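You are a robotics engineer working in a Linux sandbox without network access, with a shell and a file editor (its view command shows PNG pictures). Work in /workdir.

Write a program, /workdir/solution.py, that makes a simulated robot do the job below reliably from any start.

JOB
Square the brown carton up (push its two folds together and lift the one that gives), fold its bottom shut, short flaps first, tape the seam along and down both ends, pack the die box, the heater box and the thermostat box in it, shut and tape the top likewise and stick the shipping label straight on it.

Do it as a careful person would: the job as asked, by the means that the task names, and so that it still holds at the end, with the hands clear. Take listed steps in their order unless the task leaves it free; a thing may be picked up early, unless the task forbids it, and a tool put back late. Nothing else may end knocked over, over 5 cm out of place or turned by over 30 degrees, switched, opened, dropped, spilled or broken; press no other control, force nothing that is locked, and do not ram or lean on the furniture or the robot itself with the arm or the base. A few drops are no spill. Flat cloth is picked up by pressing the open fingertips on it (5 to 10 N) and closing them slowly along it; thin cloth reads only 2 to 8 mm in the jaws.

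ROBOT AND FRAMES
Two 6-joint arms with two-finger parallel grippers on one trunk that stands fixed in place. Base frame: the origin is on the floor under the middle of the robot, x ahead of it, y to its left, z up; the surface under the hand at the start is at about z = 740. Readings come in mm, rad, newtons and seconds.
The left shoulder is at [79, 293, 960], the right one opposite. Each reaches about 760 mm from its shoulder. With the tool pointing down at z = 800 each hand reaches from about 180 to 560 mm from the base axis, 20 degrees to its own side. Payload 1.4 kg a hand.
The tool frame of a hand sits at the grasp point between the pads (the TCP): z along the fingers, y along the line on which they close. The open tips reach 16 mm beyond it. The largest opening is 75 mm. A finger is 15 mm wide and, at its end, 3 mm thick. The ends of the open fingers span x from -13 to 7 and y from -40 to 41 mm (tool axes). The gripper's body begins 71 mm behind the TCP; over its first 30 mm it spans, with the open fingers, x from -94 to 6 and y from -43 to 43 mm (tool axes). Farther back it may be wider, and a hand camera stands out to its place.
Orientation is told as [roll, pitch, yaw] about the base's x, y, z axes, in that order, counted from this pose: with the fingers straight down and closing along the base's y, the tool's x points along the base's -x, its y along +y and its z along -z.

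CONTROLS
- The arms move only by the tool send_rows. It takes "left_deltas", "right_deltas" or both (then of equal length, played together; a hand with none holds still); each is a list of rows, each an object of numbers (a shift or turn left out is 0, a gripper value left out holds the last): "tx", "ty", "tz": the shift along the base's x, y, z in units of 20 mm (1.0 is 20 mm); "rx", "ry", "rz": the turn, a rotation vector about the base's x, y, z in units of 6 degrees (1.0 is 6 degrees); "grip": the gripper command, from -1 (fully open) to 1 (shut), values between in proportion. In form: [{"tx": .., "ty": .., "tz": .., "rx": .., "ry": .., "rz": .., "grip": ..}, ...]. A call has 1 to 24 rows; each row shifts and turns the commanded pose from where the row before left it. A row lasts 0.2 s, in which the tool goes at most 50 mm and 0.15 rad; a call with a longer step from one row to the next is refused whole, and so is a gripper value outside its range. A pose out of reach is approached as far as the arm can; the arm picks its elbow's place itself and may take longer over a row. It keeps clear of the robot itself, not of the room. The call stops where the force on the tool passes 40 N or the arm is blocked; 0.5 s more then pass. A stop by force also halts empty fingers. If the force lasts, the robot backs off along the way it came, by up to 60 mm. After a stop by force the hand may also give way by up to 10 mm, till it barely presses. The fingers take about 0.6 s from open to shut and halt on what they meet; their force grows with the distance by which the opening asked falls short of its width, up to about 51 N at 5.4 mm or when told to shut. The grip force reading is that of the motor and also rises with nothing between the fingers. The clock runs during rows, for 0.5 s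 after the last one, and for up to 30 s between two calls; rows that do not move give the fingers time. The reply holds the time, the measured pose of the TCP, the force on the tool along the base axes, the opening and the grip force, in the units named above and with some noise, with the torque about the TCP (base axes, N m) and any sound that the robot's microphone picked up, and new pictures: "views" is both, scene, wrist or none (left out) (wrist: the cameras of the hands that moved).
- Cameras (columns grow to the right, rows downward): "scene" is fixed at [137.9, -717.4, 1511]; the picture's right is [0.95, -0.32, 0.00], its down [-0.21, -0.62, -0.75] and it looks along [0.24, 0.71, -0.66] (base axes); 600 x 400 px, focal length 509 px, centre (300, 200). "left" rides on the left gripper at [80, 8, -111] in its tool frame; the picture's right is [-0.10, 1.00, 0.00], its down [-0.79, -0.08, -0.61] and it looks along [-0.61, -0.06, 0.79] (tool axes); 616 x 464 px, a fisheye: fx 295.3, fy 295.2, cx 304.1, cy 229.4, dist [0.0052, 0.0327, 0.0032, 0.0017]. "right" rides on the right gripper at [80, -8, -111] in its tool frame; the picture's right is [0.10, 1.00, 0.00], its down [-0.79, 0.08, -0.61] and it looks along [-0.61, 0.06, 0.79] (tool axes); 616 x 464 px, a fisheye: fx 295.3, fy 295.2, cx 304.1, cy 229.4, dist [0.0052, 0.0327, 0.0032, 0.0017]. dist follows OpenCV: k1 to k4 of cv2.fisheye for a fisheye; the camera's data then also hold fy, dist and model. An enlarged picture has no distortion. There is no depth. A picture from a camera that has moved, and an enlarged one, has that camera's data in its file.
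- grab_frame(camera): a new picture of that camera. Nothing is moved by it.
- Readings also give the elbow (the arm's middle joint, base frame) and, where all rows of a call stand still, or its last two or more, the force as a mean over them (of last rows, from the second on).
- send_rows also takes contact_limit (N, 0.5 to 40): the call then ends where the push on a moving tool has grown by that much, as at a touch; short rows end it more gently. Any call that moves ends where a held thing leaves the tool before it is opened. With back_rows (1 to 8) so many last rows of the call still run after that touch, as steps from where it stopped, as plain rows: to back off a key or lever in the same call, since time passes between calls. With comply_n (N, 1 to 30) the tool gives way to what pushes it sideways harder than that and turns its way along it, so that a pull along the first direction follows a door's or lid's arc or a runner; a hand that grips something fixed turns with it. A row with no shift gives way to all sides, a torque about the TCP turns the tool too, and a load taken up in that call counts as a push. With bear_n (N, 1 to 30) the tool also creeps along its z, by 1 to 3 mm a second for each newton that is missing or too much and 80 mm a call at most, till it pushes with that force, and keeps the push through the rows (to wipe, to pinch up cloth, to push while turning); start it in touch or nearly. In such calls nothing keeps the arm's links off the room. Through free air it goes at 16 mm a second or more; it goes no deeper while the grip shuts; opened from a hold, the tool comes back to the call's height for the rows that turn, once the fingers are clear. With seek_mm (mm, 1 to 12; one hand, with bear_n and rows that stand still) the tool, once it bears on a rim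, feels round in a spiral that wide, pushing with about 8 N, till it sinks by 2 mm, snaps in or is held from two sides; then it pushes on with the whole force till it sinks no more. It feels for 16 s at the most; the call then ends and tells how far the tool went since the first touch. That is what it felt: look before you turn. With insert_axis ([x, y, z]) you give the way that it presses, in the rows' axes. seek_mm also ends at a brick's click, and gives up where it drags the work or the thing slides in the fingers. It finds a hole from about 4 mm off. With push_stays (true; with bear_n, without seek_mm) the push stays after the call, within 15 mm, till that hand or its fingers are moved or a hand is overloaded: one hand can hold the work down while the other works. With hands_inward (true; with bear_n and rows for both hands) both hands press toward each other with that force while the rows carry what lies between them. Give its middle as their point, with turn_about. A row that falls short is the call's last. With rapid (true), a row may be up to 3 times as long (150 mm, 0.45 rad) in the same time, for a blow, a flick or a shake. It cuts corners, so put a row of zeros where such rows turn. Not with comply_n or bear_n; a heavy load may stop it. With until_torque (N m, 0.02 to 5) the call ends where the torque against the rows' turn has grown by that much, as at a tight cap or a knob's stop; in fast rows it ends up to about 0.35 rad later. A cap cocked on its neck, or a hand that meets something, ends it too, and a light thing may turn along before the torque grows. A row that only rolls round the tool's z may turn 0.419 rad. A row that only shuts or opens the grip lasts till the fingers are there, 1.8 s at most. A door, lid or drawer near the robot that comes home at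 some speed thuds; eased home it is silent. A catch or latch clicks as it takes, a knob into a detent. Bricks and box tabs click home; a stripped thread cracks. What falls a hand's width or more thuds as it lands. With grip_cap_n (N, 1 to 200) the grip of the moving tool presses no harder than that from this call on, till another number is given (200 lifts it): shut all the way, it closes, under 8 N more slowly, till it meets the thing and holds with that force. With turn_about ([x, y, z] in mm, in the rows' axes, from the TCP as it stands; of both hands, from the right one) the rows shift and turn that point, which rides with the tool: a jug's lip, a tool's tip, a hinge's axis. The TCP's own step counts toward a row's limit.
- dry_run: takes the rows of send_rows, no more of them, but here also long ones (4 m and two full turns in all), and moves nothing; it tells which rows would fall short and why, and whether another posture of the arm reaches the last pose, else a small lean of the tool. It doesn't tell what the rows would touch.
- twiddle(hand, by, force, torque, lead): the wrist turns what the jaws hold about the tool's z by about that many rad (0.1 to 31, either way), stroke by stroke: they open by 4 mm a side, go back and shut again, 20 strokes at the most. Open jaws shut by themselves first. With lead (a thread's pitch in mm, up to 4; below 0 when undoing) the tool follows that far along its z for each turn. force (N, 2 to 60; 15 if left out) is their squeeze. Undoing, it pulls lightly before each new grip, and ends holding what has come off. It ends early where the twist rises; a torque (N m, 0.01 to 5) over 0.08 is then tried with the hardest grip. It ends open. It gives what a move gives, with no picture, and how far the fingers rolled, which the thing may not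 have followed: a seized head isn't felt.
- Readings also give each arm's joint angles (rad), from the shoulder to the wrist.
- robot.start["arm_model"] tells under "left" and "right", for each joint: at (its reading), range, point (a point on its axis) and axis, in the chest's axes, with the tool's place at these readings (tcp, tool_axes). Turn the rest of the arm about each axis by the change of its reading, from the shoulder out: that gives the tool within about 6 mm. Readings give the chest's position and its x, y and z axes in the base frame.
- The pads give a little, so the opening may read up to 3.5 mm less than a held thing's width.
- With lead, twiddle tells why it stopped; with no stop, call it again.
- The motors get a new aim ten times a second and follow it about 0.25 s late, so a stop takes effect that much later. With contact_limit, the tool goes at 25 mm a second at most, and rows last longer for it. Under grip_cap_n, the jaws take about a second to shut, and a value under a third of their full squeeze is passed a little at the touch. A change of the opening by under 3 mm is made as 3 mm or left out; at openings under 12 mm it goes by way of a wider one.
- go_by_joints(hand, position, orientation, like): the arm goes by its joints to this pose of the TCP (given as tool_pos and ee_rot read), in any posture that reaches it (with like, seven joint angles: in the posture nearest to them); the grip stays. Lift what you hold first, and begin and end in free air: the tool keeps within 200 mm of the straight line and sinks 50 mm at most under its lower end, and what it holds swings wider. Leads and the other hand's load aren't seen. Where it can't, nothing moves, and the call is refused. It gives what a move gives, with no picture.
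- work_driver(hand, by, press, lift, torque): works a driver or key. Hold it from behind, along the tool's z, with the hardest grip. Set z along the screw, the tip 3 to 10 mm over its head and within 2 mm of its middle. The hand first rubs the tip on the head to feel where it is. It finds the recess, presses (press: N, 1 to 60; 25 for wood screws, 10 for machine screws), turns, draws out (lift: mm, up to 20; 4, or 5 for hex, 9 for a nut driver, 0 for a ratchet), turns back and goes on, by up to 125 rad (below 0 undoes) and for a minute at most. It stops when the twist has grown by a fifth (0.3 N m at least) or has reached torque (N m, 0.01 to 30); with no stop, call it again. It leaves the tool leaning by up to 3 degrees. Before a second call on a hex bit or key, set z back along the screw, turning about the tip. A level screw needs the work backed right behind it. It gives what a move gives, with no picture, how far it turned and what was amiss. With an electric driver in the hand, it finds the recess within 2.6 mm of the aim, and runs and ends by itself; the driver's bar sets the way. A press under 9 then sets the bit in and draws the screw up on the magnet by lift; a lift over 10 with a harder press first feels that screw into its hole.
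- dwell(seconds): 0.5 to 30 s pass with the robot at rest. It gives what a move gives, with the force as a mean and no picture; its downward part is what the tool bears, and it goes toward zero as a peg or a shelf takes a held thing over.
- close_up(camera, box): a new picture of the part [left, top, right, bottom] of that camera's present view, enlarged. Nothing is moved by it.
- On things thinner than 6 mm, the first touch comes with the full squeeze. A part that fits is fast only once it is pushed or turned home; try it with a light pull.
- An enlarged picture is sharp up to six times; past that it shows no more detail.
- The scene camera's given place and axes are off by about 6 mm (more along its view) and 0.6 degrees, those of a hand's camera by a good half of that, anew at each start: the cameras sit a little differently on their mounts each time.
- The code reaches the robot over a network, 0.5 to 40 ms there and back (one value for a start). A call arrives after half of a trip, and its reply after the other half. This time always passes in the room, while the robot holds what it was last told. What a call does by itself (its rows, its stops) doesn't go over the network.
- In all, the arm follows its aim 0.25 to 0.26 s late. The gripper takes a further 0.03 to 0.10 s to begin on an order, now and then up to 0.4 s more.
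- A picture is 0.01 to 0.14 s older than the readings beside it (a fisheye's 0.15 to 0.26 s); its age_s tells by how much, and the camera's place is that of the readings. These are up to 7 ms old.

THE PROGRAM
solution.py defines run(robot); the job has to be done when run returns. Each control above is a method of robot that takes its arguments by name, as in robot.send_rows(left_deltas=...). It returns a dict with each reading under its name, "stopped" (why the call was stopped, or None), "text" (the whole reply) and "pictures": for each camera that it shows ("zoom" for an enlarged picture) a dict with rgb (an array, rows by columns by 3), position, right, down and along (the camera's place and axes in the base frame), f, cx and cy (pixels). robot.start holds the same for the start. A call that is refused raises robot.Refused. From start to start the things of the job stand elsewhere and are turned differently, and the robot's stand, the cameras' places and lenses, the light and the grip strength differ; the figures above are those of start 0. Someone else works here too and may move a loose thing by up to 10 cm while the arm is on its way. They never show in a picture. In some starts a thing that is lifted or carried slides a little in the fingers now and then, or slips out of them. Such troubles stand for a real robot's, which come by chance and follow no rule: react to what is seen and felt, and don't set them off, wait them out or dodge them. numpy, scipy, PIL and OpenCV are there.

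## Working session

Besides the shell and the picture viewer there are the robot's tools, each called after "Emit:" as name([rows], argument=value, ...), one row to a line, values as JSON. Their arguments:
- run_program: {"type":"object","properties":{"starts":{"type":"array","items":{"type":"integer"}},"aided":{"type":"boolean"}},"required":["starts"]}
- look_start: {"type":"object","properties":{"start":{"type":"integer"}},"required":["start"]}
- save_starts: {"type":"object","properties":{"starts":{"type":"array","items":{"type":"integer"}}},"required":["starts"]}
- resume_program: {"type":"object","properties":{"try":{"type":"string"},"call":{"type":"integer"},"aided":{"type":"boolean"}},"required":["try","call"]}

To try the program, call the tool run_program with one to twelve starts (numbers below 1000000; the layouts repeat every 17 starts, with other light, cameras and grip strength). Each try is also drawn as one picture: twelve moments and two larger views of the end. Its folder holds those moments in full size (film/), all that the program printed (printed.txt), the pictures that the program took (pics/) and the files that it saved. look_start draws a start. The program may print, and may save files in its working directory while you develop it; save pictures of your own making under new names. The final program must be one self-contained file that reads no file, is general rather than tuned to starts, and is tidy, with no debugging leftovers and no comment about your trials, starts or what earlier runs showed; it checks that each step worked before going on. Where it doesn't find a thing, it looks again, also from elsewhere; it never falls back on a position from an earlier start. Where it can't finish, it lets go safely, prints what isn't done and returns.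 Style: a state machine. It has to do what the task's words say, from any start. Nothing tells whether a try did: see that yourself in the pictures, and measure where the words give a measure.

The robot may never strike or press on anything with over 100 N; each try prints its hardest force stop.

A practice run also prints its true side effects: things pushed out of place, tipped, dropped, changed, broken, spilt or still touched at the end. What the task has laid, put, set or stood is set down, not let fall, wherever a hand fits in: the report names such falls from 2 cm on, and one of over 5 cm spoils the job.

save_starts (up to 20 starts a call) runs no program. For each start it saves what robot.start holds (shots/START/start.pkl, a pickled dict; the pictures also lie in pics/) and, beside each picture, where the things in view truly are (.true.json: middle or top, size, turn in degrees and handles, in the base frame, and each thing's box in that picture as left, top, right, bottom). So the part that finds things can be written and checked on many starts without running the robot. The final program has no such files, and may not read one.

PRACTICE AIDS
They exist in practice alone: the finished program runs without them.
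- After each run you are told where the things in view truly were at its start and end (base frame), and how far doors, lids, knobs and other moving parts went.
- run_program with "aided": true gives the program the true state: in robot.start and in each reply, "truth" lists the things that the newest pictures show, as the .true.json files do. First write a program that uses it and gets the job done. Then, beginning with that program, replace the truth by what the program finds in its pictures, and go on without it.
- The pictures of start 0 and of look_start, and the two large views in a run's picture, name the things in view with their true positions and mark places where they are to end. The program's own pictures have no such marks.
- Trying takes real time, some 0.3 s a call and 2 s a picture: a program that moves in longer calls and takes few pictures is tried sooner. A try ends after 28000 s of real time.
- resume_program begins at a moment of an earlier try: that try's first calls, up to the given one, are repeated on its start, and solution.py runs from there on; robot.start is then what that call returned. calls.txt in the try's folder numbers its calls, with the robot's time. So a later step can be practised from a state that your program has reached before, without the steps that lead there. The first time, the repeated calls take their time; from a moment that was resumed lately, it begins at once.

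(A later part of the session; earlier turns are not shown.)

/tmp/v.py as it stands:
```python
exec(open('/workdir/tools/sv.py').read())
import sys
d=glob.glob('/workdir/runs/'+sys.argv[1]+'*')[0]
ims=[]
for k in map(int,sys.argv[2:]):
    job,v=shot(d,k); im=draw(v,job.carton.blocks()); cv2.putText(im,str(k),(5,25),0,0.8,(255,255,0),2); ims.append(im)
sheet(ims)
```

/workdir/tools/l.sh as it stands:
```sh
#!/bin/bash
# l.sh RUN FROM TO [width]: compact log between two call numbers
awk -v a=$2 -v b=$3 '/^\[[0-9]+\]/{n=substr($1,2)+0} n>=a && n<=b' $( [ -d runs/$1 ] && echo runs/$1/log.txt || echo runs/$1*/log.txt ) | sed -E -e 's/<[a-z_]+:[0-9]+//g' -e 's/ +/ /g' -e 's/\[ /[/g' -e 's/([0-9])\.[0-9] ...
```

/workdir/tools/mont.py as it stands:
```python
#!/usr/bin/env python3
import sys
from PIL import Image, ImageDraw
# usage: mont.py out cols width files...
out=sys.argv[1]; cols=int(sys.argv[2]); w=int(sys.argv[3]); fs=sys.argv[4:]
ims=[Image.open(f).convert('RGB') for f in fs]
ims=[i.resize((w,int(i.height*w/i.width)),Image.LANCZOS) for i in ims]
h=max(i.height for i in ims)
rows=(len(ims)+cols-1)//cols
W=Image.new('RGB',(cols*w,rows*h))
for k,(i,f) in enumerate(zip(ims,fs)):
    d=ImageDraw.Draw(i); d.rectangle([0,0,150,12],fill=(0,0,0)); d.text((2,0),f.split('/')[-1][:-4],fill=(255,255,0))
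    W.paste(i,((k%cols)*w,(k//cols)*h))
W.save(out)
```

```bash
cd /workdir && cat src/b_arm.py | sed -n 95,290p; cat src/d_space.py
```

```text
        self.command[2] = max(self.command[2], self.CRANK + 0.1)
        return self.command

    def observe(self, q):
        """In free air: learns each joint's sag and friction (a Kalman filter) from where it came to rest."""
        moved, wound = q - self.seen, self.command - q - self.effort
        for j in range(6):
            P = self.doubt[j] + np.diag([2e-3 + 0.01*min(1.0, norm(moved)), 3e-4])**2
            if abs(self.lean[j]) > 0.95 and moved[j]*self.lean[j] > 0.006:
                H = V(1, np.sign(self.lean[j]))
                gain = P @ H/(H @ P @ H + 4e-3**2)
                step = gain*np.clip(wound[j] - self.sag[j] - H[1]*self.drag[j], -0.04, 0.04)
                self.sag[j] += step[0]
                self.drag[j] = np.clip(self.drag[j] + step[1], 0.4*self.FRICTION[j], 2*self.FRICTION[j])
                P = P - np.outer(gain, H @ P)
            self.doubt[j] = P
        self.sag = np.clip(self.sag, wound - 1.2*self.drag, wound + 1.2*self.drag)
        self.lean = np.clip((wound - self.sag)/self.drag, -1, 1)
        self.believed = self.seen = q

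    def steer(self, q, normals, point, gain):
        """In touch: winds the joints up against the error that lies across these directions."""
        error = self.q - q
        if len(normals):
            N = self.levers(self.q, point) @ np.array(normals).T
            give = N/self.STIFFNESS[:, None]
            error = error - give @ np.linalg.solve(N.T @ give, N.T @ error)
        self.trim = self.trim + gain*error

    def spheres(self, q, gap=None):
        """Centres and radii of balls that cover the arm, the hand and what it holds; the fingertips come first."""
        half = (self.gap if gap is None else gap)/2
        fingers = [(x, s*(half + r - 1), z, r) for z, xs, r in (
            (12, (-3, 2), 4), (-2, (-11, 0), 6), (-18, (-22, -2), 8), (-35, (-38, -21, -4), 10), (-53, (-72, -50, -28, -7), 13))
            for x in xs for s in (-1, 1)]
        body = [(x, y, -84, 14) for x in (-80, -56, -32, -8) for y in (-29, 29)] + [(-80, 0, -84, 14), (-8, 0, -84, 14)]
        rest = [(-44, 0, -115, 31), (-44, 0, -145, 33), (20, 0, -115, 10), (50, 0, -120, 10), (90, 0, -121, 20)]
        local = np.vstack([fingers + body + rest, self.held])
        points, R, axes = self.chain(q)
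        shoulder, elbow, knuckle, wrist, tcp = (points[..., k, :] for k in range(5))
        crank = elbow + 60*unit(cross(knuckle - elbow, axes[..., 2, :]))
        out, up = self.side*axes[..., 4, :], (knuckle - wrist)/self.WRIST
        links = [wrist, wrist + 45*out] + [wrist + 74*out + 18*(a*up + b*axes[..., 3, :]) for a in (-1, 1) for b in (-1, 1)]
        links += [knuckle + s*(crank - knuckle) for s in (0, 0.25, 0.5, 0.75, 1)]
        links += [elbow + s*(shoulder - elbow) for s in (0, 0.25, 0.5, 0.75, 1)]
        centres = np.concatenate([tcp[..., None, :] + local[:, :3] @ np.swapaxes(R, -1, -2), np.stack(links, -2)], -2)
        return centres, np.concatenate([local[:, 3], [38, 34, 16, 16, 16, 16, 42, 38, 38, 45, 50, 48, 40, 40, 40, 45]])


class Goal:
    """Where a point of the tool is to go, with the tool's axes and the opening; any push means that it touches."""

    def __init__(self, at=None, R=None, gap=None, push=None, point=TIP, q=None):
        self.at, self.R, self.gap, self.point, self.q = at, R, gap, point, q
        self.touch = push is not None
        self.push = push if self.touch else np.zeros(3)


class Rig:
    """Both arms: turns goals into rows and keeps the readings."""

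    def __init__(self, robot):
        self.robot, self.now, self.heard = robot, robot.start, ''
        self.arm, self.nominal = ({h: Arm(h, robot.start) for h in HANDS} for _ in range(2))
        self.sent, self.adrift, self.berth = {}, set(), 0
        for h in HANDS:
            self.rest(h)

    def rest(self, h):
        self.arm[h].rest(self.joints(h))
        self.sent[h] = self.reading(h)

    def realign(self):
        """After a stop the commanded pose isn't known for sure; a move by the joints, in free air, sets it anew."""
        for h in sorted(self.adrift):
            self.adrift.remove(h)
            p, R = self.sent[h]
            self.call('go_by_joints', hand=h, position=p.tolist(), orientation=Rotation.from_matrix(R @ DOWN).as_euler('xyz').tolist(),
                      like=list(self.now[h + '_joint angles']))
            self.arm[h].observe(self.joints(h))

    def call(self, name, **arguments):
        try:
            reply = getattr(self.robot, name)(**arguments)
        except self.robot.Refused as why:
            raise Trouble(f'the robot refused: {why}') from why
        if 'left_tool_pos' in reply:
            self.now = reply
        self.heard += ''.join(line for line in reply['text'].split('\n') if line.startswith('heard'))
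        return reply

    def reading(self, h):
        return V(*self.now[h + '_tool_pos']), Rotation.from_euler('xyz', self.now[h + '_ee_rot']).as_matrix() @ DOWN

    def joints(self, h):
        return self.nominal[h].solve(*self.reading(h))[0]

    def pose(self, h):
        return self.arm[h].pose(self.joints(h))

    def where(self, h, point=TIP):
        p, R = self.pose(h)
        return p + R @ point

    def wanted(self, h, point=TIP):
        p, R = self.arm[h].pose(self.arm[h].q)
        return p + R @ point, R

    def lag(self, h, point=TIP):
        return self.where(h, point) - self.wanted(h, point)[0]

    def force(self, h):
        return V(*self.now[h + '_contact_force'])

    def gap(self, h):
        return self.now[h + '_finger_gap']

    def leg(self, h, goal, speed, turn):
        """Number of rows to a goal, and the joints as a function of the share of the way."""
        arm = self.arm[h]
        q0, (p0, R0) = arm.q, self.wanted(h, goal.point)
        if goal.q is not None:
            p, R = arm.pose(q0 + np.linspace(0, 1, 6)[:, None]*(goal.q - q0))
            way = np.linalg.norm(np.diff(p + R @ goal.point, axis=0), axis=1).max()*5
            swing = max(norm(log_rot(b @ a.T)) for a, b in zip(R, R[1:]))*5
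            return max(way/speed, math.degrees(max(swing, np.abs(goal.q - q0).max()/1.5))/turn)/0.2, lambda s: q0 + s*(goal.q - q0)
        shift = np.zeros(3) if goal.at is None else goal.at - p0
        swing = np.zeros(3) if goal.R is None else log_rot(goal.R @ R0.T)

        def joints(s):
            R = exp_rot(s*swing) @ R0
            q, margin = arm.solve(p0 + s*shift - R @ goal.point, R)
            self.margin = min(self.margin, margin)
            return np.clip(q, arm.low + 0.02, arm.high - 0.02)
        return max(norm(shift)/speed, math.degrees(norm(swing))/turn)/0.2, joints

    def move(self, speed=230, turn=40, hold=0, settle=0, cap=None, **ways):
        """Moves the named hands through their goals, in step; with settle, till they are that near (mm)."""
        ways = {h: w if isinstance(w, list) else [w] for h, w in ways.items() if w}
        rows = {h: [] for h in ways}
        self.margin = 90.0
        last = max(map(len, ways.values())) - 1
        for k in range(last + 1):
            goals = {h: w[min(k, len(w) - 1)] for h, w in ways.items()}
            legs = {h: self.leg(h, g, speed, turn) for h, g in goals.items()}
            length = max(leg[0] for leg in legs.values())
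            head, tail = [0.5]*int(k == 0 and length > 1.5), [0.6, 0.25]*(k == last)
            steps = head + [1.0]*max(k < last, math.ceil(length - sum(head + tail) - 0.05)) + tail
            effort = {h: self.arm[h].effort for h in ways}
            for h, g in goals.items():
                self.arm[h].trim = self.arm[h].trim*g.touch
            for s in np.cumsum(steps)/sum(steps):
                aims = {}
                for h, g in goals.items():
                    arm, q = self.arm[h], legs[h][1](s)
                    wound = (1 - s)*effort[h] + s*arm.windup(q, g.push, g.point)
                    aims[h] = self.nominal[h].pose(arm.aim(q, wound))
                self.add_rows(rows, aims, goals)
        self.send({h: r + [{'tx': 0.0}]*hold for h, r in rows.items()}, **({'grip_cap_n': cap} if cap else {}))
        free = [h for h, g in goals.items() if not g.touch]
        for h in goals:
            if h in free and h not in self.adrift:
                self.arm[h].observe(self.joints(h))
            self.arm[h].seen = self.joints(h)
        for _ in range(3*bool(settle)):
            off = {h: Goal(point=goals[h].point) for h in free if norm(self.lag(h, goals[h].point)) > settle}
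            if off:
                self.move(**off)

    def steer(self, h, normals=(), point=TIP, gain=0.6):
        self.arm[h].steer(self.joints(h), normals, point, gain)

    def add_rows(self, rows, aims, goals):
        steps = {h: np.concatenate([(p - self.sent[h][0])/20, np.degrees(log_rot(R @ self.sent[h][1].T))/6])
                 for h, (p, R) in aims.items()}
        parts = math.ceil(max(max(norm(s[:3])/2.48, norm(s[3:])/1.42, 1e-6) for s in steps.values()))
        for h, step in steps.items():
            row = dict(zip(('tx', 'ty', 'tz', 'rx', 'ry', 'rz'), map(float, step/parts)))
            if goals[h].gap is not None:
                row['grip'] = float(np.clip(1 - goals[h].gap/37.5, -1, 1))
            rows[h] += [row]*parts
            self.sent[h] = aims[h]

    def send(self, rows, **options):
        for i in range(0, len(next(iter(rows.values()))), 24):
            reply = self.call('send_rows', **{h + '_deltas': r[i:i + 24] for h, r in rows.items()}, **options)
            for h in HANDS:
                self.arm[h].gap = self.gap(h)
            if reply['stopped'] or 'out of reach' in reply['text']:
                for h in rows:
                    self.rest(h)
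                self.adrift |= set(rows)
                self.berth += 6*("robot's body" in reply['text'])
                raise Trouble(f"the {' and '.join(rows)} hand was stopped: {reply['stopped'] or 'out of reach'}")


# ---------------------------------------------------------------- free space

class Space:
    """Plans the arms' ways among the things that are known."""

    def __init__(self, rig):
        self.rig, self.arm, self.things = rig, rig.arm, {}
        chest = V(*rig.now['chest position'])
        self.body = [Block(chest - 390*EZ, (392, 1100, 600)), Block(chest - 260*EZ, (216, 1000, 600))]
        self.room_parts = [Block((500, 0, TABLE - 200), (2000, 3000, 400))]
        self.random = np.random.default_rng(0)

    def blocks(self, without=()):
        return [block for name, thing in self.things.items() if name not in without for block in thing.blocks()]

    def distance(self, points, without=()):
        """From each point to the nearest thing."""
        return np.min([block.distance(points) for block in self.blocks(without)], 0)

    def clearance(self, h, q, gap=None, without=(), touching=(), tips=True):
        """Least distance from an arm in these postures to the things, the table and the robot's body.

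        The things without are left out; those that it is touching don't count for the fingers, nor does anything for loose tips."""
        centres, radii = self.arm[h].spheres(q, gap)
        body = [Block(block.centre, 2*(block.half + self.rig.berth)) for block in self.body]
        parts = [(body, slice(7 - Arm.LINKS)), (self.blocks([*without, *touching]) + self.room_parts, slice(0 if tips else Arm.TIPS, None)),
                 ([block for name in touching for block in self.things[name].blocks()], slice(Arm.FINGERS, None))]
        return np.min([(block.distance(centres[..., balls, :]) - radii[balls]).min(-1) for blocks, balls in parts for block in blocks], 0)

    def apart(self, left, right, gaps=(None, None)):
        """Least distance between the arms in these postures."""
        (a, ra), (b, rb) = self.arm[LEFT].spheres(left, gaps[0]), self.arm[RIGHT].spheres(right, gaps[1])
        square = dot(a, a)[..., :, None] + dot(b, b)[..., None, :] - 2*a @ np.swapaxes(b, -1, -2)
        return (np.sqrt(np.maximum(square, 0)) - ra[:, None] - rb).min((-1, -2))

    def room(self, moving, gap=None):
        """Clearance of the moving arms, also from each other."""
        q = {h: moving.get(h, self.arm[h].q) for h in HANDS}
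        least = self.apart(q[LEFT], q[RIGHT]) - 25
        for h in moving:
            least = np.minimum(least, self.clearance(h, q[h]))
        return least

    def free(self, start, end, need):
        """Is the straight way by the joints clear? Near its ends less room will do."""
        n = 2 + int(max(np.abs(end[h] - start[h]).max() for h in end)/0.05)
        s = np.linspace(0, 1, n)
        room = self.room({h: start[h] + s[:, None]*(end[h] - start[h]) for h in end})
        steps = np.arange(n)
        return bool((room >= np.minimum(need, np.minimum(room[0] + 3*steps, room[-1] + 3*steps[::-1]) - 2)).all())

    def route(self, h, end):
        """Postures that lead one arm to a posture."""
        arm = self.arm[h]
        start = arm.q
        lifted = np.array([arm.solve(p + up*EZ, R)[0] for p, R in map(arm.pose, (start, end)) for up in (50, 100, 160, 230)])
        for need in (25, 12):
            if self.free({h: start}, {h: end}, need):
                return [end]
            share = self.random.uniform(size=(600, 1))
            vias = start + share*(end - start) + self.random.normal(size=(600, 6))*0.35*self.random.uniform(0.3, 1.5, (600, 1))
            vias = np.vstack([lifted, sorted(vias, key=lambda q: norm(q - start) + norm(q - end))])
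            vias = vias[arm.margin(vias) > 10]
            first, second = [], []
            for via in vias[self.room({h: vias}) > need + 10][:80]:
                there, onward = self.free({h: start}, {h: via}, need), self.free({h: via}, {h: end}, need)
                if there and onward:
                    return [via, end]
                first += [via]*there
                second += [via]*onward
            pairs = sorted(((a, b) for a in first[:12] for b in second[:12]), key=lambda pair: norm(pair[0] - pair[1]))
            for a, b in pairs[:40]:
                if self.free({h: a}, {h: b}, need):
                    return [a, b, end]
        return None

    def travel(self, gaps={}, **ends):
        """Takes the named arms to these postures: together if that is clear, else one by one."""
        ends = {h: q for h, q in ends.items() if np.abs(q - self.arm[h].q).max() > 0.005 or h in gaps}
        if ends and self.free({h: self.arm[h].q for h in ends}, ends, 25):
            return self.rig.move(**{h: Goal(q=q, gap=gaps.get(h)) for h, q in ends.items()})
        while ends:
            for h in ends:
                way = self.route(h, ends[h]) if self.room({h: ends[h]}) > -15 else None
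                if way is not None:
                    self.rig.move(**{h: [Goal(q=q, gap=gaps.get(h)) for q in way]})
                    del ends[h]
                    break
            else:
                raise Trouble(f"no free way for the {' or '.join(ends)} arm")

    def rate(self, h, at, R, point=TIP, **how):
        """How well poses are reached: the lesser of the joints' margin (degrees) and the clearance (mm)."""
        q, margin = self.arm[h].solve(at - R @ point, R)
        return np.minimum(margin, self.clearance(h, q, **how) + 5)

    def approach(self, **goals):
        """Takes the named hands to goals in free air."""
        self.travel({h: goal.gap for h, goal in goals.items() if goal.gap is not None},
                    **{h: self.posture(h, goal.at, goal.R, goal.point) for h, goal in goals.items()})

    def posture(self, h, at, R, point=TIP):
        q, margin = self.arm[h].solve(at - R @ point, R)
        if margin < -5:
            raise Trouble(f'out of reach for the {h} arm')
        return q

    def hiding(self, h, q, eye, points):
        """The share of these points that an arm hides from a camera."""
        centres, radii = self.arm[h].spheres(q)
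        sight, offset = unit(points - eye), centres - eye
        along = offset @ sight.T
        hit = (dot(offset, offset)[..., None] - along**2 < (radii[:, None] + 8)**2) & (along < np.linalg.norm(points - eye, axis=1))
        return hit.any(-2).mean(-1)

    def make_way(self, eye, points, hands=HANDS, berth=0):
        """Takes the arms out of a camera's sight of these points, and at least a berth away from them."""
        ends = {}
        for h in hands:
            arm = self.arm[h]
            turns = (0, 20) if h == LEFT else (-100, -80, -60, -40, -20, 0, 20)
            q = np.radians([(turn, lift, bend, np.clip(pitch - lift - bend, -70, 70), 90, 0) for turn in turns
                            for lift in (-40, -20, 0, 20) for bend in (60, 80, 100, 120) for pitch in (120, 160)])
            q[:, 5] = np.clip(arm.q[5], -0.8, 0.8)
            q = np.vstack([arm.q, q])
            near = np.linalg.norm((arm.spheres(q)[0] - points.mean(0))*FLAT, axis=-1).min(1) < berth
            cost = np.abs(q - arm.q).max(1) + 12*self.hiding(h, q, eye, points) + 10*near
            ends[h] = q[np.argmin(cost + 20*((self.room({h: q}) < 30) | (arm.margin(q) < 8)))]
        self.travel(**ends)
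```

```bash
cd /workdir && tools/l.sh 083_start12 190 212 230
```

```text
[190] t337 fold:1397 | l [478 -55 969] e[0 0 0 ] r0 F[-3 2 0] g0
[190] t337 fold:1397 | l [478 -55 969] e[0 0 0 ] r0 F[-3 2 0] g0 | r [347 -183 895] e[2 0 0] r0 F[1 0 0] g0
[191] t339 fold:1400 | l [440 -92 958] e[6 7 3] r2 F[6 3 5] g0 | r [355 -170 897] e[0 2 1] r0 F[-4 -4 0] g0
[192] t343 fold:1402 | l [431 -111 918] e[5 -4 4] r2 F[0 1 9] g0 | r [355 -172 896] e[-1 0 0] r0 F[-1 -1 -1] g0
[193] t345 fold:1404 | l [437 -94 966] e[0 0 -1] r0 F[0 0 -1] g0 | r [341 -186 903] e[0 1 1 ] r0 F[3 1 0] g0
[194] t346 fold:1405 | l [445 -88 1001] e[0 0 0] r0 F[-1 0 -2] g0 | r [342 -187 1007] e[1 0 4] r2 F[0 1 -1] g0
=== tape_end call 194 t346
[195] pic#50 scene C[359,-167,861]y-45t90 fb=49 kb=49 lb=87 lw=89 rb=87
 LOCATE carton x=[408 -121 -47 90 0 0 0 0] err=[-3 -3 -1]
[196] t349 peek:1117 | r [429 -455 922] e[0 0 1] r1 F[-2 1 0] g0
[197] pic#51 right C[359,-167,861]y-45t90 fb=49 kb=49 lb=87 lw=89 rb=87
 LOCATE tape gun x=[428 -513 46] err=[-3 -8 0]
[198] t354 grasp:1420 | r [379 -591 814] e[0 2 4] r1 F[-1 4 0] g52
[199] pic#52 right C[359,-167,861]y-45t90 fb=49 kb=49 lb=87 lw=89 rb=87
 RECHECK tape gun x=[429 -510 44] err=[-2 -5 -2] m0 s0 n115
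[200] t355 grasp:1422 | r [386 -578 791] e[0 0 1] r0 F[0 -2 0] g52
[201] t356 grasp:1423 | r [398 -571 769] e[0 -4 4 ] r1 F[-1 -1 3] g52
[202] t359 grasp:1424 | r [405 -563 755] e[1 -2 3 ] r1 F[-2 -2 5] g22
[203] t360 take:1438 | r [394 -566 778] e[-2 1 -14] r2 F[1 -2 -6] g22
[204] t362 tape_end:1889 | l [369 -83 991] e[-1 -2 2] r1 F[0 1 -2] g70
[206] TEXT ['heard: thud', 'stopped in row 4 (right hand): the held thing left the tool; the commanded pose is now the measured one']
[206] t369 tape_end:1889 | r [497 -208 1184] e[0 0 0] r0 F[0 0 -2] g0
TROUBLE the right hand was stopped: stopped in row 4 (right hand): the held thing left the tool; the commanded pose is now the measured one ['tape_end:1889', 'approach:676', 'travel:663', 'move:2145', 'move:366', 'send:401']
=== tape_end call 206 t369
[207] t370 let_go:1474 | r [497 -208 1184] e[0 0 0] r0 F[1 -1 0] g52
[208] t372 back_off:1505 | l [330 -40 1056] e[0 0 -18] r2 F[1 1 -1] g70 | r [417 -254 1238] e[-7 1 4] r0 F[1 2 -2] g52
 REALIGN {'right'}
[210] pic#53 scene C[278,-66,861]y-76t90 fb=49 kb=49 lb=87 lw=89 rb=87
 LOCATE carton x=[346 -52 -76 89 0 0 0 0] err=[-2 -2 0]
[211] t377 clamp:1268 | l [321 71 966] e[5 -3 -3] r2 F[1 -1 2] g0 | r [373 -177 970] e[-2 0 0] r0 F[3 -1 1] g0
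[212] pic#54 left C[278,-66,861]y-76t90 fb=49 kb=49 lb=87 lw=89 rb=87
```

```bash
cd /workdir && ls runs/083_start12 runs/083_start12/film | head -60; cat runs/083_start12/calls.txt | sed -n 200,212p | cut -c1-200; cat src/dev.py
```

```text
runs/083_start12:
calls.txt
ck_0000_survey.pkl
ck_0014_ready_gun.pkl
ck_0040_make_room.pkl
ck_0040_square_up.pkl
ck_0095_square_up.pkl
ck_0096_stand_up.pkl
ck_0110_fold_short_flap.pkl
ck_0133_fold_short_flap.pkl
ck_0145_crease_short_flaps.pkl
ck_0156_fold_long_flap.pkl
ck_0182_fold_long_flap.pkl
ck_0194_tape_end.pkl
ck_0206_tape_end.pkl
ck_0246_tape_end.pkl
ck_0271_tape_end.pkl
ck_0296_tape_end.pkl
film
film.png
log.txt
pics
printed.txt
solution.py
sv_001.pkl
sv_002.pkl
sv_003.pkl
sv_004.pkl
sv_005.pkl
sv_006.pkl
sv_007.pkl
sv_008.pkl
sv_009.pkl
sv_010.pkl
sv_011.pkl
sv_012.pkl
sv_013.pkl
sv_014.pkl
sv_015.pkl
sv_016.pkl
sv_017.pkl
sv_018.pkl
sv_019.pkl
sv_020.pkl
sv_021.pkl
sv_022.pkl
sv_023.pkl
sv_024.pkl
sv_025.pkl
sv_026.pkl
sv_027.pkl
sv_028.pkl
sv_029.pkl
sv_030.pkl
sv_031.pkl
sv_032.pkl
sv_033.pkl
sv_034.pkl
sv_035.pkl
sv_036.pkl
200 355.2 s send_rows
201 356.5 s send_rows
202 359.0 s send_rows
203 360.2 s send_rows
204 361.7 s send_rows
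205 367.5 s send_rows
206 368.6 s send_rows
207 370.1 s send_rows
208 372.3 s send_rows
209 373.0 s go_by_joints
210 373.0 s close_up
211 376.6 s send_rows
212 376.6 s grab_frame
np.set_printoptions(precision=1, suppress=True, linewidth=200)
import pickle, base64, time, zlib, io, traceback, collections
NAMES={'tape gun':'red tape gun','label feeder':'shipping label'}
import sys; DEV0=sys._getframe().f_lineno
MAXT=3; RESUME=None; STOP='end'; LOG=[]
def log(*a):
    LOG.append(' '.join(str(x) for x in a)); open('log.txt','w').write('\n'.join(LOG)+'\n')
def caller(skip=()):
    return '<'.join(f'{f.name}:{f.lineno}' for f in traceback.extract_stack()[:-2][::-1] if f.name not in ('go','move','<lambda>','call','send','run','travel','approach','glances','step','logged','both','<listcomp>')+skip and f.lineno<DEV0 and 'solution' in f.filename)[:44]
class DevRig(Rig):
    def __init__(s, robot):
        s.T = {}; s.newest = {}; s.n = 0; s.pics=3
        s.note(robot.start); Rig.__init__(s, robot)
    def note(s, r):
        if r.get('truth') and r.get('pictures'):
            s.newest = {t['name'].replace('brown carton ', ''): t for t in r['truth']}; s.T.update(s.newest)
    def call(s, name, **kw):
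        s.n += 1
        r = Rig.call(s, name, **kw); s.note(r)
        extra = [l for l in r['text'].split('\n') if l and not l.startswith(('left_','right_','clock','chest','left joints','right joints','truth','stops so far'))]
        if extra and name=='send_rows': log(f'[{s.n}] TEXT', extra)
        if r.get('pictures'): log(f'[{s.n}] pic#{SHOT[0]+1}', kw.get('camera'), s.truth())
        return r
    def truth(s):
        o=[]
        for n,t in s.newest.items():
            if n=='brown carton': o.append(f"C{t['centre']}y{t['yaw']:.0f}t{t['tilt']}".replace('.0','').replace(' ',''))
            elif 'now' in t and (abs(t['now'])>2) and n not in ('back wall','right wall'): o.append(''.join(w[0] if w!='back' else 'k' for w in n.split()[:2])+f"={t['now']:.0f}")
        return ' '.join(sorted(o))
    def realign(s):
        if s.adrift: log('   REALIGN',s.adrift)
        Rig.realign(s)
    def move(s, **kw):
        try: Rig.move(s, **kw)
        finally:
            o = f"[{s.n}] t{s.now['clock']:.0f} {caller()}"+(f' MARGIN{s.margin:.0f}' if s.margin<2 else '')
            for h in HANDS:
                if kw.get(h):
                    g=kw[h][-1] if isinstance(kw[h],list) else kw[h]
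                    p, R = s.pose(h); pc, Rc = s.wanted(h,g.point)
                    o += f" | {h[0]} {s.where(h,g.point).round()} e{s.where(h,g.point)-pc} r{np.degrees(norm(log_rot(R@Rc.T))):.0f} F{V(*s.now[h+'_contact_force']).round()} g{s.gap(h):.0f}"
            snap=SNAP and any(k in o for k in SNAP)
            log(o.replace('. ',' ').replace('.]',']').replace('  ',' ').replace('  ',' '))
            if snap and sys.exc_info()[0] is None: JOB[0].sight.take('scene',JOB[0].carton.place+CORNERS*V(150,150,130)+130*EZ)
SNAP=()
def true_state(T,name,thing):
    if name=='carton':
        if 'left wall' in T and 'right wall' in T:
            a,b=V(*T['left wall']['centre']),V(*T['right wall']['centre']); return V(*((a+b)/2)[:2],heading(b-a))
        if 'back wall' in T and 'brown carton' in T:
            a,b=V(*T['back wall']['centre']),V(*T['brown carton']['centre']); return V(*((a+b)/2)[:2],T['brown carton']['yaw'])
    elif NAMES.get(name,name) in T:
        k=T[NAMES.get(name,name)]; return V(*k['centre'][:2],k['yaw'])
JOB=[None]; SHOT=[0]
def dump(name,*what):
    job=JOB[0]; step=job.__dict__.pop('step',None); f=io.BytesIO(); Pk(f).dump((job,*what)); open(name,'wb').write(zlib.compress(f.getvalue()))
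    if step: job.step=step
class DevSight(Sight):
    def view(s,camera,picture,*a,**k):
        if JOB[0]: SHOT[0]+=1; dump(f'sv_{SHOT[0]:03d}.pkl',camera,k)
        return Sight0.view(s,camera,picture,*a,**k)
    def err(s,name):
        t=s.things[name]; y=true_state(s.rig.newest,name,t)
        return f'{name} x={t.x.round()} err='+('?' if y is None else f'{V(*(t.x[:2]-y[:2]),wrap(t.x[2]-y[2],t.period))}')
    def seek(s,name,*a,**k):
        d=Sight0.seek(s,name,*a,**k); log('   LOCATE' if d else '   NOTFOUND',s.err(name)); return d
    def measure(s,view,thing):
        r=Sight0.measure(s,view,thing); t=s.rig.newest.get('shipping label'); log('   MEASURE',thing.x,r,LASTFIT[0],t and (t['centre'],t['yaw'],t['tilt'])); return r
    def recheck(s,name,*a,**k):
        try: return Sight0.recheck(s,name,*a,**k)
        finally: log('   RECHECK',s.err(name),LASTFIT[0])
    def check_hold(s,h,form,origin,axes,*a):
        r=Sight0.check_hold(s,h,form,origin,axes,*a); R=s.rig.pose(h)[1]
        n=JOB[0].held[h][0] if h in JOB[0].held else 'label'; t=s.rig.newest.get(NAMES.get(n,n)); c=V(0,0,29) if 'gun' in n else form[0].centre
        log('   HOLD',n,r and f'{R.T@(r[0]-origin)}{R.T@np.degrees(log_rot(r[1]@axes.T))}',LASTFIT[0],t and f"true y{t['yaw']} t{t['tilt']}"+''.join(f" | {o+a@c-V(*t['centre'])} y{heading(a[:,0]):.0f} t{np.degrees(np.arccos(a[2,2])):.0f}" for o,a in [(origin,axes)]+[r]*bool(r))); return r
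    def shows(s,*a):
        r=Sight0.shows(s,*a); log('   SHOWS',round(r,2)); r<0.9 and log('TROUBLE shows'); return r
LASTFIT=['']; Fit0=Fit
class Fit(Fit0):
    def __init__(f,*a,**k):
        Fit0.__init__(f,*a,**k); LASTFIT[0]=f'm{f.match:.2f} s{f.sight:.2f} n{f.matched:.0f}'
Sight0=Sight; Sight=DevSight
class Pk(pickle.Pickler):
    def persistent_id(s,o):
        if isinstance(o,type) and globals().get(o.__name__) is o and (o is Form or o.__module__==Pk.__module__): return o.__name__
        if o is ROBOT: return 'ROBOT'
        if o is Block.RING: return 'RING'
        if o is CORNERS: return 'CORNERS'
        if isinstance(o,np.ndarray) and o.size>20000: return 'NONE'
class Up(pickle.Unpickler):
    def persistent_load(s,n): return Block.RING if n=='RING' else None if n=='NONE' else globals()[n]
def patch(job): pass
def run(robot):
    global ROBOT; ROBOT=robot
    if RESUME:
        job,state=Up(io.BytesIO(zlib.decompress(base64.b64decode(RESUME)))).load()
        job.sight.wide.grey=np.zeros((400,600)); [t.__dict__.setdefault('forms',[]) for t in job.things.values()]; patch(job)
    else:
        job=Job(DevRig(robot)); state='survey'
    step=job.step; JOB[0]=job
    def logged(state):
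        dump(f'ck_{job.rig.n:04d}_{state}.pkl',state)
        log(f'=== {state} call {job.rig.n} t{job.rig.now["clock"]:.0f}')
        if state==STOP or sum(l.startswith('TROUBLE') for l in LOG)>=MAXT: return 'end'
        try: return step(state)
        except Trouble as why:
            log('TROUBLE',why,[f'{f.name}:{f.lineno}' for f in traceback.extract_tb(why.__traceback__)][2:]); raise
    job.step=logged
    try: job.run(state)
    finally: print(f'calls {job.rig.n} t {job.rig.now["clock"]:.0f}')
```

```bash
cd /workdir && ls runs/083_start12/pics | grep png | tail -42 | tr '\n' ' '; python3 tools/mont.py /tmp/m.png 3 500 runs/083_start12/pics/05[0-4]*.png runs/083_start12/pics/06[3-6]*.png
```

```text
243_zoom.png 245_left.png 246_right.png 257_zoom.png 259_right.png 260_right.png 262_scene.png 264_left.png 266_left.png 268_left.png 270_left.png 272_left.png 274_left.png 277_right.png 279_right.png 281_right.png 283_zoom.png 285_right.png 286_right.png 288_scene.png 290_left.png 292_left.png 294_left.png 296_left.png 298_left.png 300_left.png 302_right.png 305_right.png 307_right.png 309_zoom.png 311_right.png 312_right.png 314_scene.png 316_left.png 318_left.png 320_left.png 322_left.png 324_left.png 326_left.png 328_right.png 330_right.png 333_right.png Traceback (most recent call last):
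  File "/workdir/tools/mont.py", line 6, in <module>
    ims=[Image.open(f).convert('RGB') for f in fs]
         ~~~~~~~~~~^^^
    fp = builtins.open(filename, "rb")
FileNotFoundError: [Errno 2] No such file or directory: 'runs/083_start12/pics/06[3-6]*.png'
```

View /tmp/m.png

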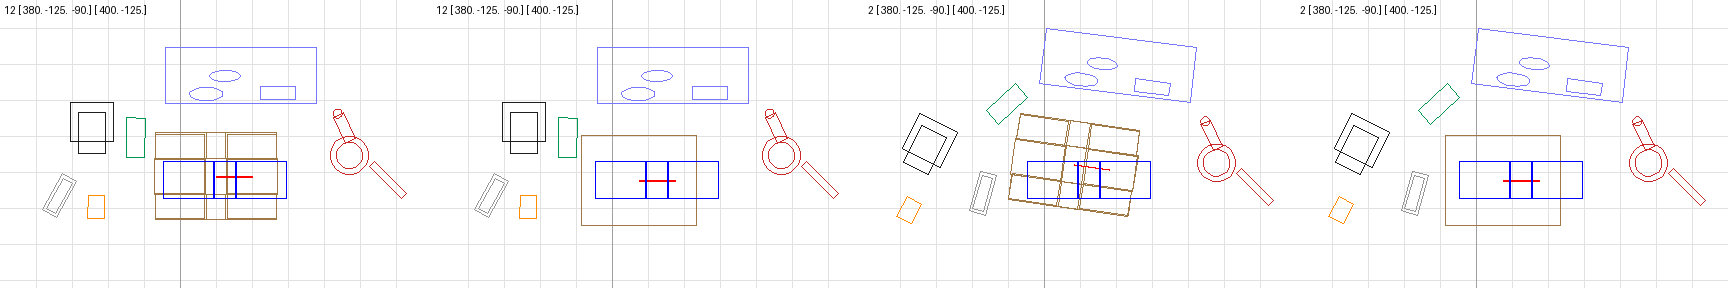

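```bash
cd /workdir && ls runs/083_start12/pics | grep png | sed -n 48,62p | tr '\n' ' '; ls runs/083_start12/film; P=runs/083_start12/pics; python3 tools/mont.py /tmp/m.png 3 520 $P/262_scene.png $P/259_right.png $P/277_right.png $P/279_right.png $P/281_right.png runs/083_start12/film/$(ls runs/083_start12/film | grep png | tail -1)
```

```text
204_left.png 205_right.png 214_zoom.png 217_left.png 218_right.png 227_zoom.png 229_right.png 231_right.png 243_zoom.png 245_left.png 246_right.png 257_zoom.png 259_right.png 260_right.png 262_scene.png 00_0s.png
01_19s.png
02_45s.png
03_71s.png
04_100s.png
05_127s.png
06_171s.png
07_215s.png
08_287s.png
09_359s.png
10_435s.png
11_500s.png
```

View /tmp/m.png

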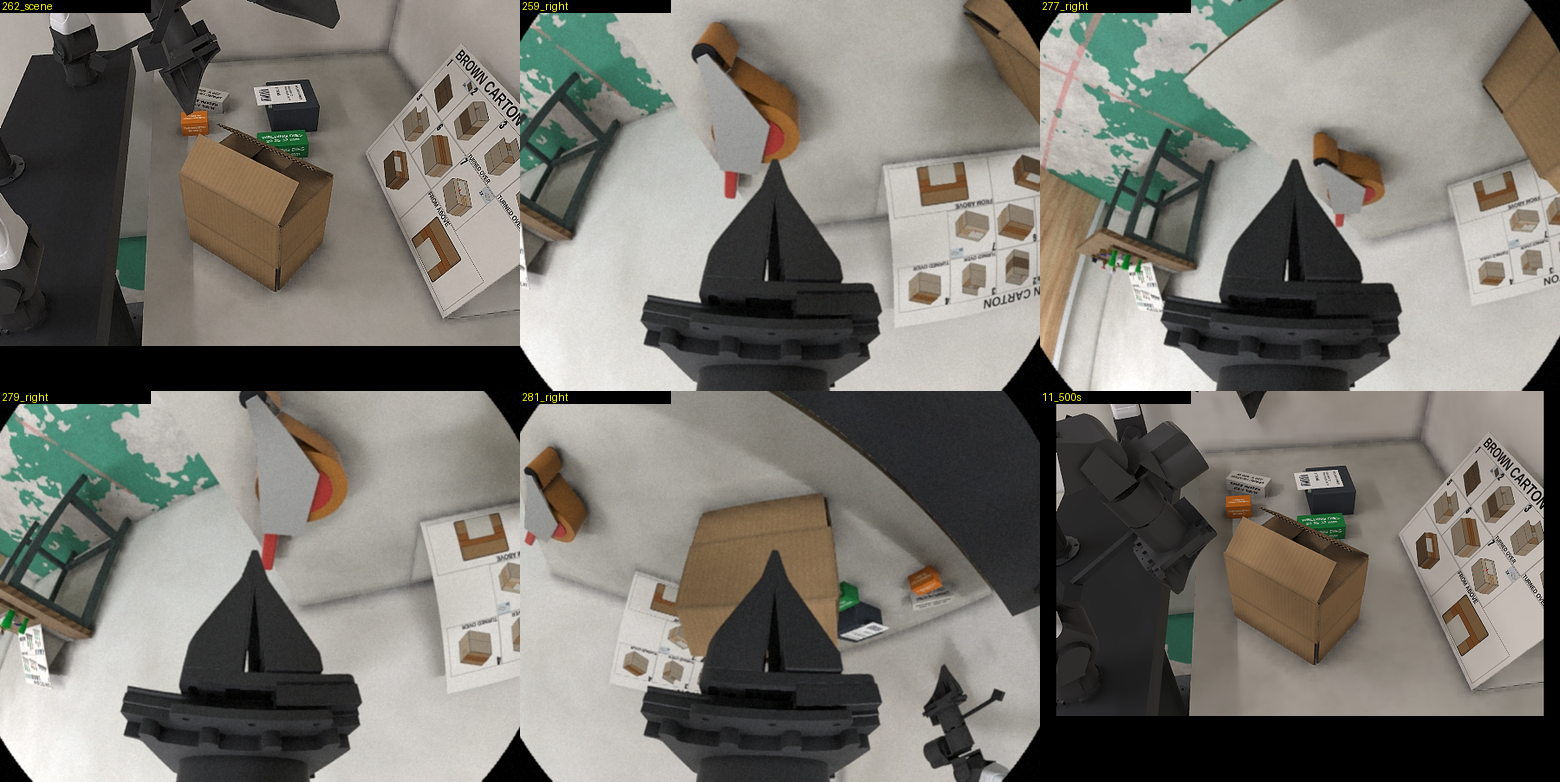

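```bash
cd /workdir && tools/l.sh 083_start6 357 392 200; echo ...; tools/l.sh 083_start6 486 499 200
```

```text
[357] pic#75 scene C[343,-125,792]y89t90 fb=90 lb=90 lw=89 rb=90
 LOCATE carton x=[414 -126 -91 91 0 0 0 0] err=[0 0 0]
=== pack call 357 t586
[358] pic#76 scene C[343,-125,792]y89t90 fb=90 lb=90 lw=89 rb=90
 LOCATE carton x=[414 -126 -90 91 0 0 0 0] err=[0 0 0]
[359] t590 clamp:1268 | l [413 5 898] e[-1 0 -2] r1 F[4 0 0] g0
[360] t592 clamp:1268 | r [412 -256 900] e[0 0 0] r0 F[1 0 2] g0
[361] pic#77 left C[343,-125,792]y89t90 fb=90 lb=90 lw=89 rb=90
[362] pic#78 right C[343,-125,792]y89t90 fb=90 lb=90 lw=89 rb=90
 RECHECK carton x=[416 -123 -90 90 0 0 0 0] err=[1 2 0] m0 s0 n246
[363] t594 clamp:1270 | l [416 -2 811] e[1 0 1 ] r0 F[1 0 1] g0 | r [413 -250 812] e[0 0 1] r0 F[0 -2 1] g0
[364] t596 clamp:1278 | l [414 -24 813] e[0 -2 3] r1 F[1 4 -1] g0 | r [412 -230 807] e[-1 0 -2] r1 F[2 -4 -1] g0
[365] t597 clamp:1283 | l [436 0 811] e[-5 0 -3] r1 F[-3 7 1] g0 | r [381 -198 815] e[7 -2 1] r2 F[1 -6 -2] g0
[366] t600 clamp:1283 | l [471 16 813] e[-3 0 -1] r1 F[0 5 0] g0 | r [321 -130 813] e[0 -3 -1 ] r1 F[0 -5 -2] g0
[367] t601 clamp:1283 | l [474 14 813] e[0 -1 3] r1 F[6 5 2] g0 | r [323 -130 810] e[1 -3 0] r2 F[-4 -7 3] g0
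[368] t603 clamp:1285 | l [492 28 815] e[3 -1 2] r1 F[-4 1 1] g0 | r [301 -139 812] e[-5 0 0] r1 F[2 1 -1] g0
[369] t604 clamp:1286 | l [493 31 901] e[0 -1 1] r1 F[-2 0 -1] g0 | r [305 -144 902] e[2 0 1] r1 F[0 0 -2] g0
[370] pic#79 scene C[349,-9,792]y44t90 fb=90 lb=90 lw=89 rb=90
 LOCATE carton x=[399 -60 -136 91 0 0 0 0] err=[0 0 0]
[371] t607 make_way:706 | r [339 -368 1122] e[-1 2 0] r0 F[1 0 -2] g0
[372] pic#80 scene C[349,-9,792]y44t90 fb=90 kb=90 lb=90 rb=90
 LOCATE die box x=[380 160 15] err=[-3 1 0]
[373] t611 grasp:1420 | l [376 165 825] e[-5 4 -6] r2 F[-1 1 0] g75
[374] pic#81 left C[333,24,855]y80t90 fb=90 kb=90 lw=89 rb=90
 RECHECK die box x=[378 165 15] err=[-4 5 0] m0 s0 n47
[376] t613 grasp:1422 | l [380 162 808] e[5 -1 0] r1 F[1 0 1] g75
[377] t614 grasp:1422 | l [371 164 809] e[-2 0 1 ] r1 F[1 0 1] g75
[378] t615 grasp:1422 | l [376 163 807] e[1 0 -1] r1 F[0 -1 -1] g75
[379] t616 grasp:1423 | l [373 157 794] e[6 -4 14] r2 F[2 1 6] g75
[380] t623 grasp:1424 | l [363 144 781] e[0 -15 17] r5 F[0 2 10] g32
[381] t625 grasp:1426 | l [359 149 781] e[-4 -11 17] r4 F[-1 2 10] g75
TROUBLE the die box isn't in the fingers ['pack:1972', 'take:1437', 'grasp:1427']
=== pack call 381 t625
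[382] t627 back_off:1505 | l [344 219 855] e[-1 0 3] r0 F[3 -1 -1] g75 | r [344 -375 1219] e[6 -5 -6] r1 F[0 0 -3] g0
[383] pic#82 scene C[333,-13,853]y78t89 fb=90 lw=89 rb=90
[384] pic#83 scene C[333,-13,853]y78t89 fb=90 lw=89 rb=90
 LOCATE carton x=[410 37 -100 90 0 0 0 0] err=[6 63 2]
[385] t632 clamp:1268 | l [431 166 902] e[0 0 2] r0 F[2 0 0] g0
[386] t635 clamp:1268 | r [388 -91 905] e[0 0 5 ] r1 F[1 0 1] g0
[387] pic#84 left C[336,-9,857]y84t91 fb=90 kb=90 lb=90 lw=89 rb=90
[388] pic#85 right C[336,-9,858]y84t91 fb=90 kb=90 lb=90 lw=89 rb=90
 RECHECK carton x=[410 37 -100 90 0 0 0 0] err=[3 57 -3] m0 s0 n75
TROUBLE the carton is no longer where it was ['pack:1960', 'turn_carton:1343', 'shift_carton:1336', 'clamp:1269', 'recheck:2181', 'recheck:1184', 'expect:29']
=== pack call 388 t635
[389] t638 back_off:1505 | l [396 215 983] e[1 -1 2] r1 F[0 -1 -1] g0 | r [366 -140 988] e[-2 1 0] r1 F[0 0 -1] g0
[390] pic#86 scene C[330,-11,853]y77t89 fb=90 kb=90 lb=90 lw=89 rb=90
[391] pic#87 scene C[330,-11,853]y77t89 fb=90 kb=90 lb=90 lw=89 rb=90
[392] t641 peek:1117<shift_carton | l [366 69 945] e[-1 0 -3 ] r1 F[-3 2 -2] g0
...
[486] t791 make_way:706 | r [510 -432 1009] e[0 0 -2 ] r0 F[-2 2 0] g0
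[487] t794 make_way:706 | l [596 308 1160] e[-2 0 10 ] r1 F[4 0 2] g0
[488] pic#121 scene C[351,3,792]y41t90 kb=90 lw=89
 LOCATE heater box x=[412 332 -86] err=[-5 1 0]
[489] t798 grasp:1420 | l [408 331 828] e[-4 1 0] r1 F[0 1 1] g69
[490] pic#122 left C[351,3,792]y41t90 fb=90 kb=90 rb=90
 RECHECK heater box x=[412 334 -87] err=[-6 4 0] m1 s1 n60
[492] t801 grasp:1422 | l [408 339 801] e[-3 0 -2] r1 F[0 0 0] g69
[493] t802 grasp:1422 | l [414 338 806] e[2 0 1] r0 F[-1 0 -2] g69
[494] t802 grasp:1422 | l [415 338 804] e[3 0 0] r1 F[3 0 -1] g69
[495] t804 grasp:1423 | l [414 346 777] e[2 0 2 ] r1 F[1 -1 1] g69
[496] t808 grasp:1424 | l [414 351 760] e[2 0 0] r1 F[1 -1 4] g46
[497] t809 take:1438 | l [413 347 803] e[2 0 2] r1 F[-1 0 -3] g46
[498] TEXT ['stopped in row 7 (left hand): the held thing left the tool; the commanded pose is now the measured one']
[498] t812 pack:1982 | l [490 158 939] e[0 0 0] r0 F[0 0 -2] g32
TROUBLE the left hand was stopped: stopped in row 7 (left hand): the held thing left the tool; the commanded pose is now the measured one ['pack:1982', 'approach:676', 'travel:663', 'move:2145', 'move
=== pack call 498 t812
```

```bash
cd /workdir && tools/l.sh 083_start8 14 45 170 | head -50; tools/l.sh 083_start8 197 200 170
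```

```text
[14] pic#9 right C[412,-149,742]y-93t0
=== ready_gun call 14 t21
[15] pic#10 scene C[412,-149,742]y-93t0
 LOCATE tape gun x=[522 -559 26] err=[-7 -2 0]
[16] t35 grasp:1420<ready_gun | r [456 -616 818] e[-1 -4 2] r1 F[-4 4 0] g52
[17] pic#11 right C[412,-149,742]y-93t0
 RECHECK tape gun x=[514 -561 28] err=[-15 -5 0] m0 s0 n102
[19] t38 grasp:1422<ready_gun | r [456 -609 790] e[-2 2 -3] r1 F[-2 2 -1] g52
[20] t38 grasp:1422<ready_gun | r [457 -610 791] e[-1 1 -2] r1 F[-2 2 -1] g52
[21] t39 grasp:1422<ready_gun | r [458 -611 792] e[0 0 -1 ] r0 F[0 1 -2] g52
[22] t41 grasp:1423<ready_gun | r [471 -609 768] e[3 -1 3] r1 F[-4 4 1] g52
[23] t43 grasp:1424<ready_gun | r [477 -606 754] e[4 -1 3] r1 F[-5 4 2] g22
[24] t45 take:1438 | r [468 -603 781] e[-3 2 -12] r2 F[1 -2 -4] g22
[25] t46 move_gun:1625 | r [443 -620 787] e[0 1 -7 ] r1 F[0 0 -5] g22
[26] t47 put:1480 | r [446 -616 777] e[-1 1 -4] r1 F[0 1 -6] g22
[27] t48 put:1481 | r [444 -622 790] e[1 0 1] r0 F[3 -3 -4] g22
[28] t49 lower:1464<ready_gun: | r [445 -624 786] e[1 -2 8] r1 F[0 0 -3] g22
[29] t50 lower:1464<ready_gun: | r [449 -627 785] e[5 -5 18] r2 F[-1 0 -3] g22
[30] t51 lower:1464<ready_gun: | r [448 -626 772] e[4 -4 5] r2 F[0 0 -3] g22
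[31] t52 lower:1464<ready_gun: | r [449 -627 771] e[5 -5 4 ] r2 F[1 0 -2] g22
[32] t54 let_go:1474 | r [455 -620 755] e[8 -2 3] r2 F[-1 2 2] g52
[33] t55 leave:1489<ready_gun: | r [432 -641 844] e[5 -2 9] r2 F[-1 2 -2] g52
=== make_room call 33 t55
[34] pic#12 scene C[412,-149,742]y-93t0
 LOCATE die box x=[447 50 -35] err=[-2 -1 0]
[35] t59 grasp:1420<make_room | l [449 56 832] e[1 5 2] r1 F[-4 3 1] g75
[36] pic#13 left C[412,-149,742]y-93t0
 RECHECK die box x=[446 46 -36] err=[-3 -4 -1] m1 s1 n62
[38] t61 grasp:1422<make_room | l [447 46 799] e[0 0 -6] r0 F[4 -2 1] g75
[39] t62 grasp:1422<make_room | l [444 48 801] e[-2 1 -5 ] r1 F[4 -2 -1] g75
[40] t63 grasp:1422<make_room | l [447 45 805] e[0 0 -1] r0 F[4 -2 0] g75
[41] t64 grasp:1423<make_room | l [451 42 785] e[4 -4 8] r1 F[1 2 0] g75
[42] t68 grasp:1424<make_room | l [450 43 765] e[3 -3 4] r1 F[-1 2 3] g52
[43] t69 take:1438 | l [454 40 811] e[4 -3 5] r1 F[-1 1 -4] g52
[44] t75 put:1480 | l [382 297 792] e[-1 -4 -1] r1 F[-1 -1 -2] g52
[45] t76 put:1481 | l [386 302 801] e[2 1 0] r0 F[0 -1 -2] g52
[197] t346 fold:1405 | l [456 -95 998] e[1 -2 -4] r1 F[-1 -1 -2] g0 | r [351 -192 1007] e[0 1 5] r2 F[-1 0 -2] g0
=== tape_end call 197 t346
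[198] pic#47 scene C[377,-176,861]y-45t90 fb=48 kb=49 lb=87 lw=89 rb=87
 LOCATE carton x=[425 -128 -45 89 0 0 0 0] err=[-2 -2 0]
[199] pic#48 scene C[377,-176,861]y-45t90 fb=48 kb=49 lb=87 lw=89 rb=87
 LOCATE tape gun x=[484 -565 46] err=?
TROUBLE out of reach for the right arm ['tape_end:1877', 'take:1437', 'grasp:1420', 'approach:677', 'posture:682']
=== tape_end call 199 t346
[200] t349 back_off:1505 | l [423 -24 1062] e[0 0 2] r1 F[3 -2 1] g0 | r [316 -204 1073] e[-5 0 3] r1 F[0 0 -2] g0
```

```bash
cd /workdir && cat tools/v.py; python3 tools/v.py 083_start6 80 81 82 83 86 121
```

```text
exec(open('/workdir/tools/sv.py').read())
import sys
d=min(glob.glob('/workdir/runs/'+sys.argv[1]+'*'),key=len)
ims=[]
for k in map(int,sys.argv[2:]):
    job,v=shot(d,k); im=draw(v,job.carton.blocks()); cv2.putText(im,str(k),(5,25),0,0.8,(255,255,0),2); ims.append(im)
sheet(ims)
```

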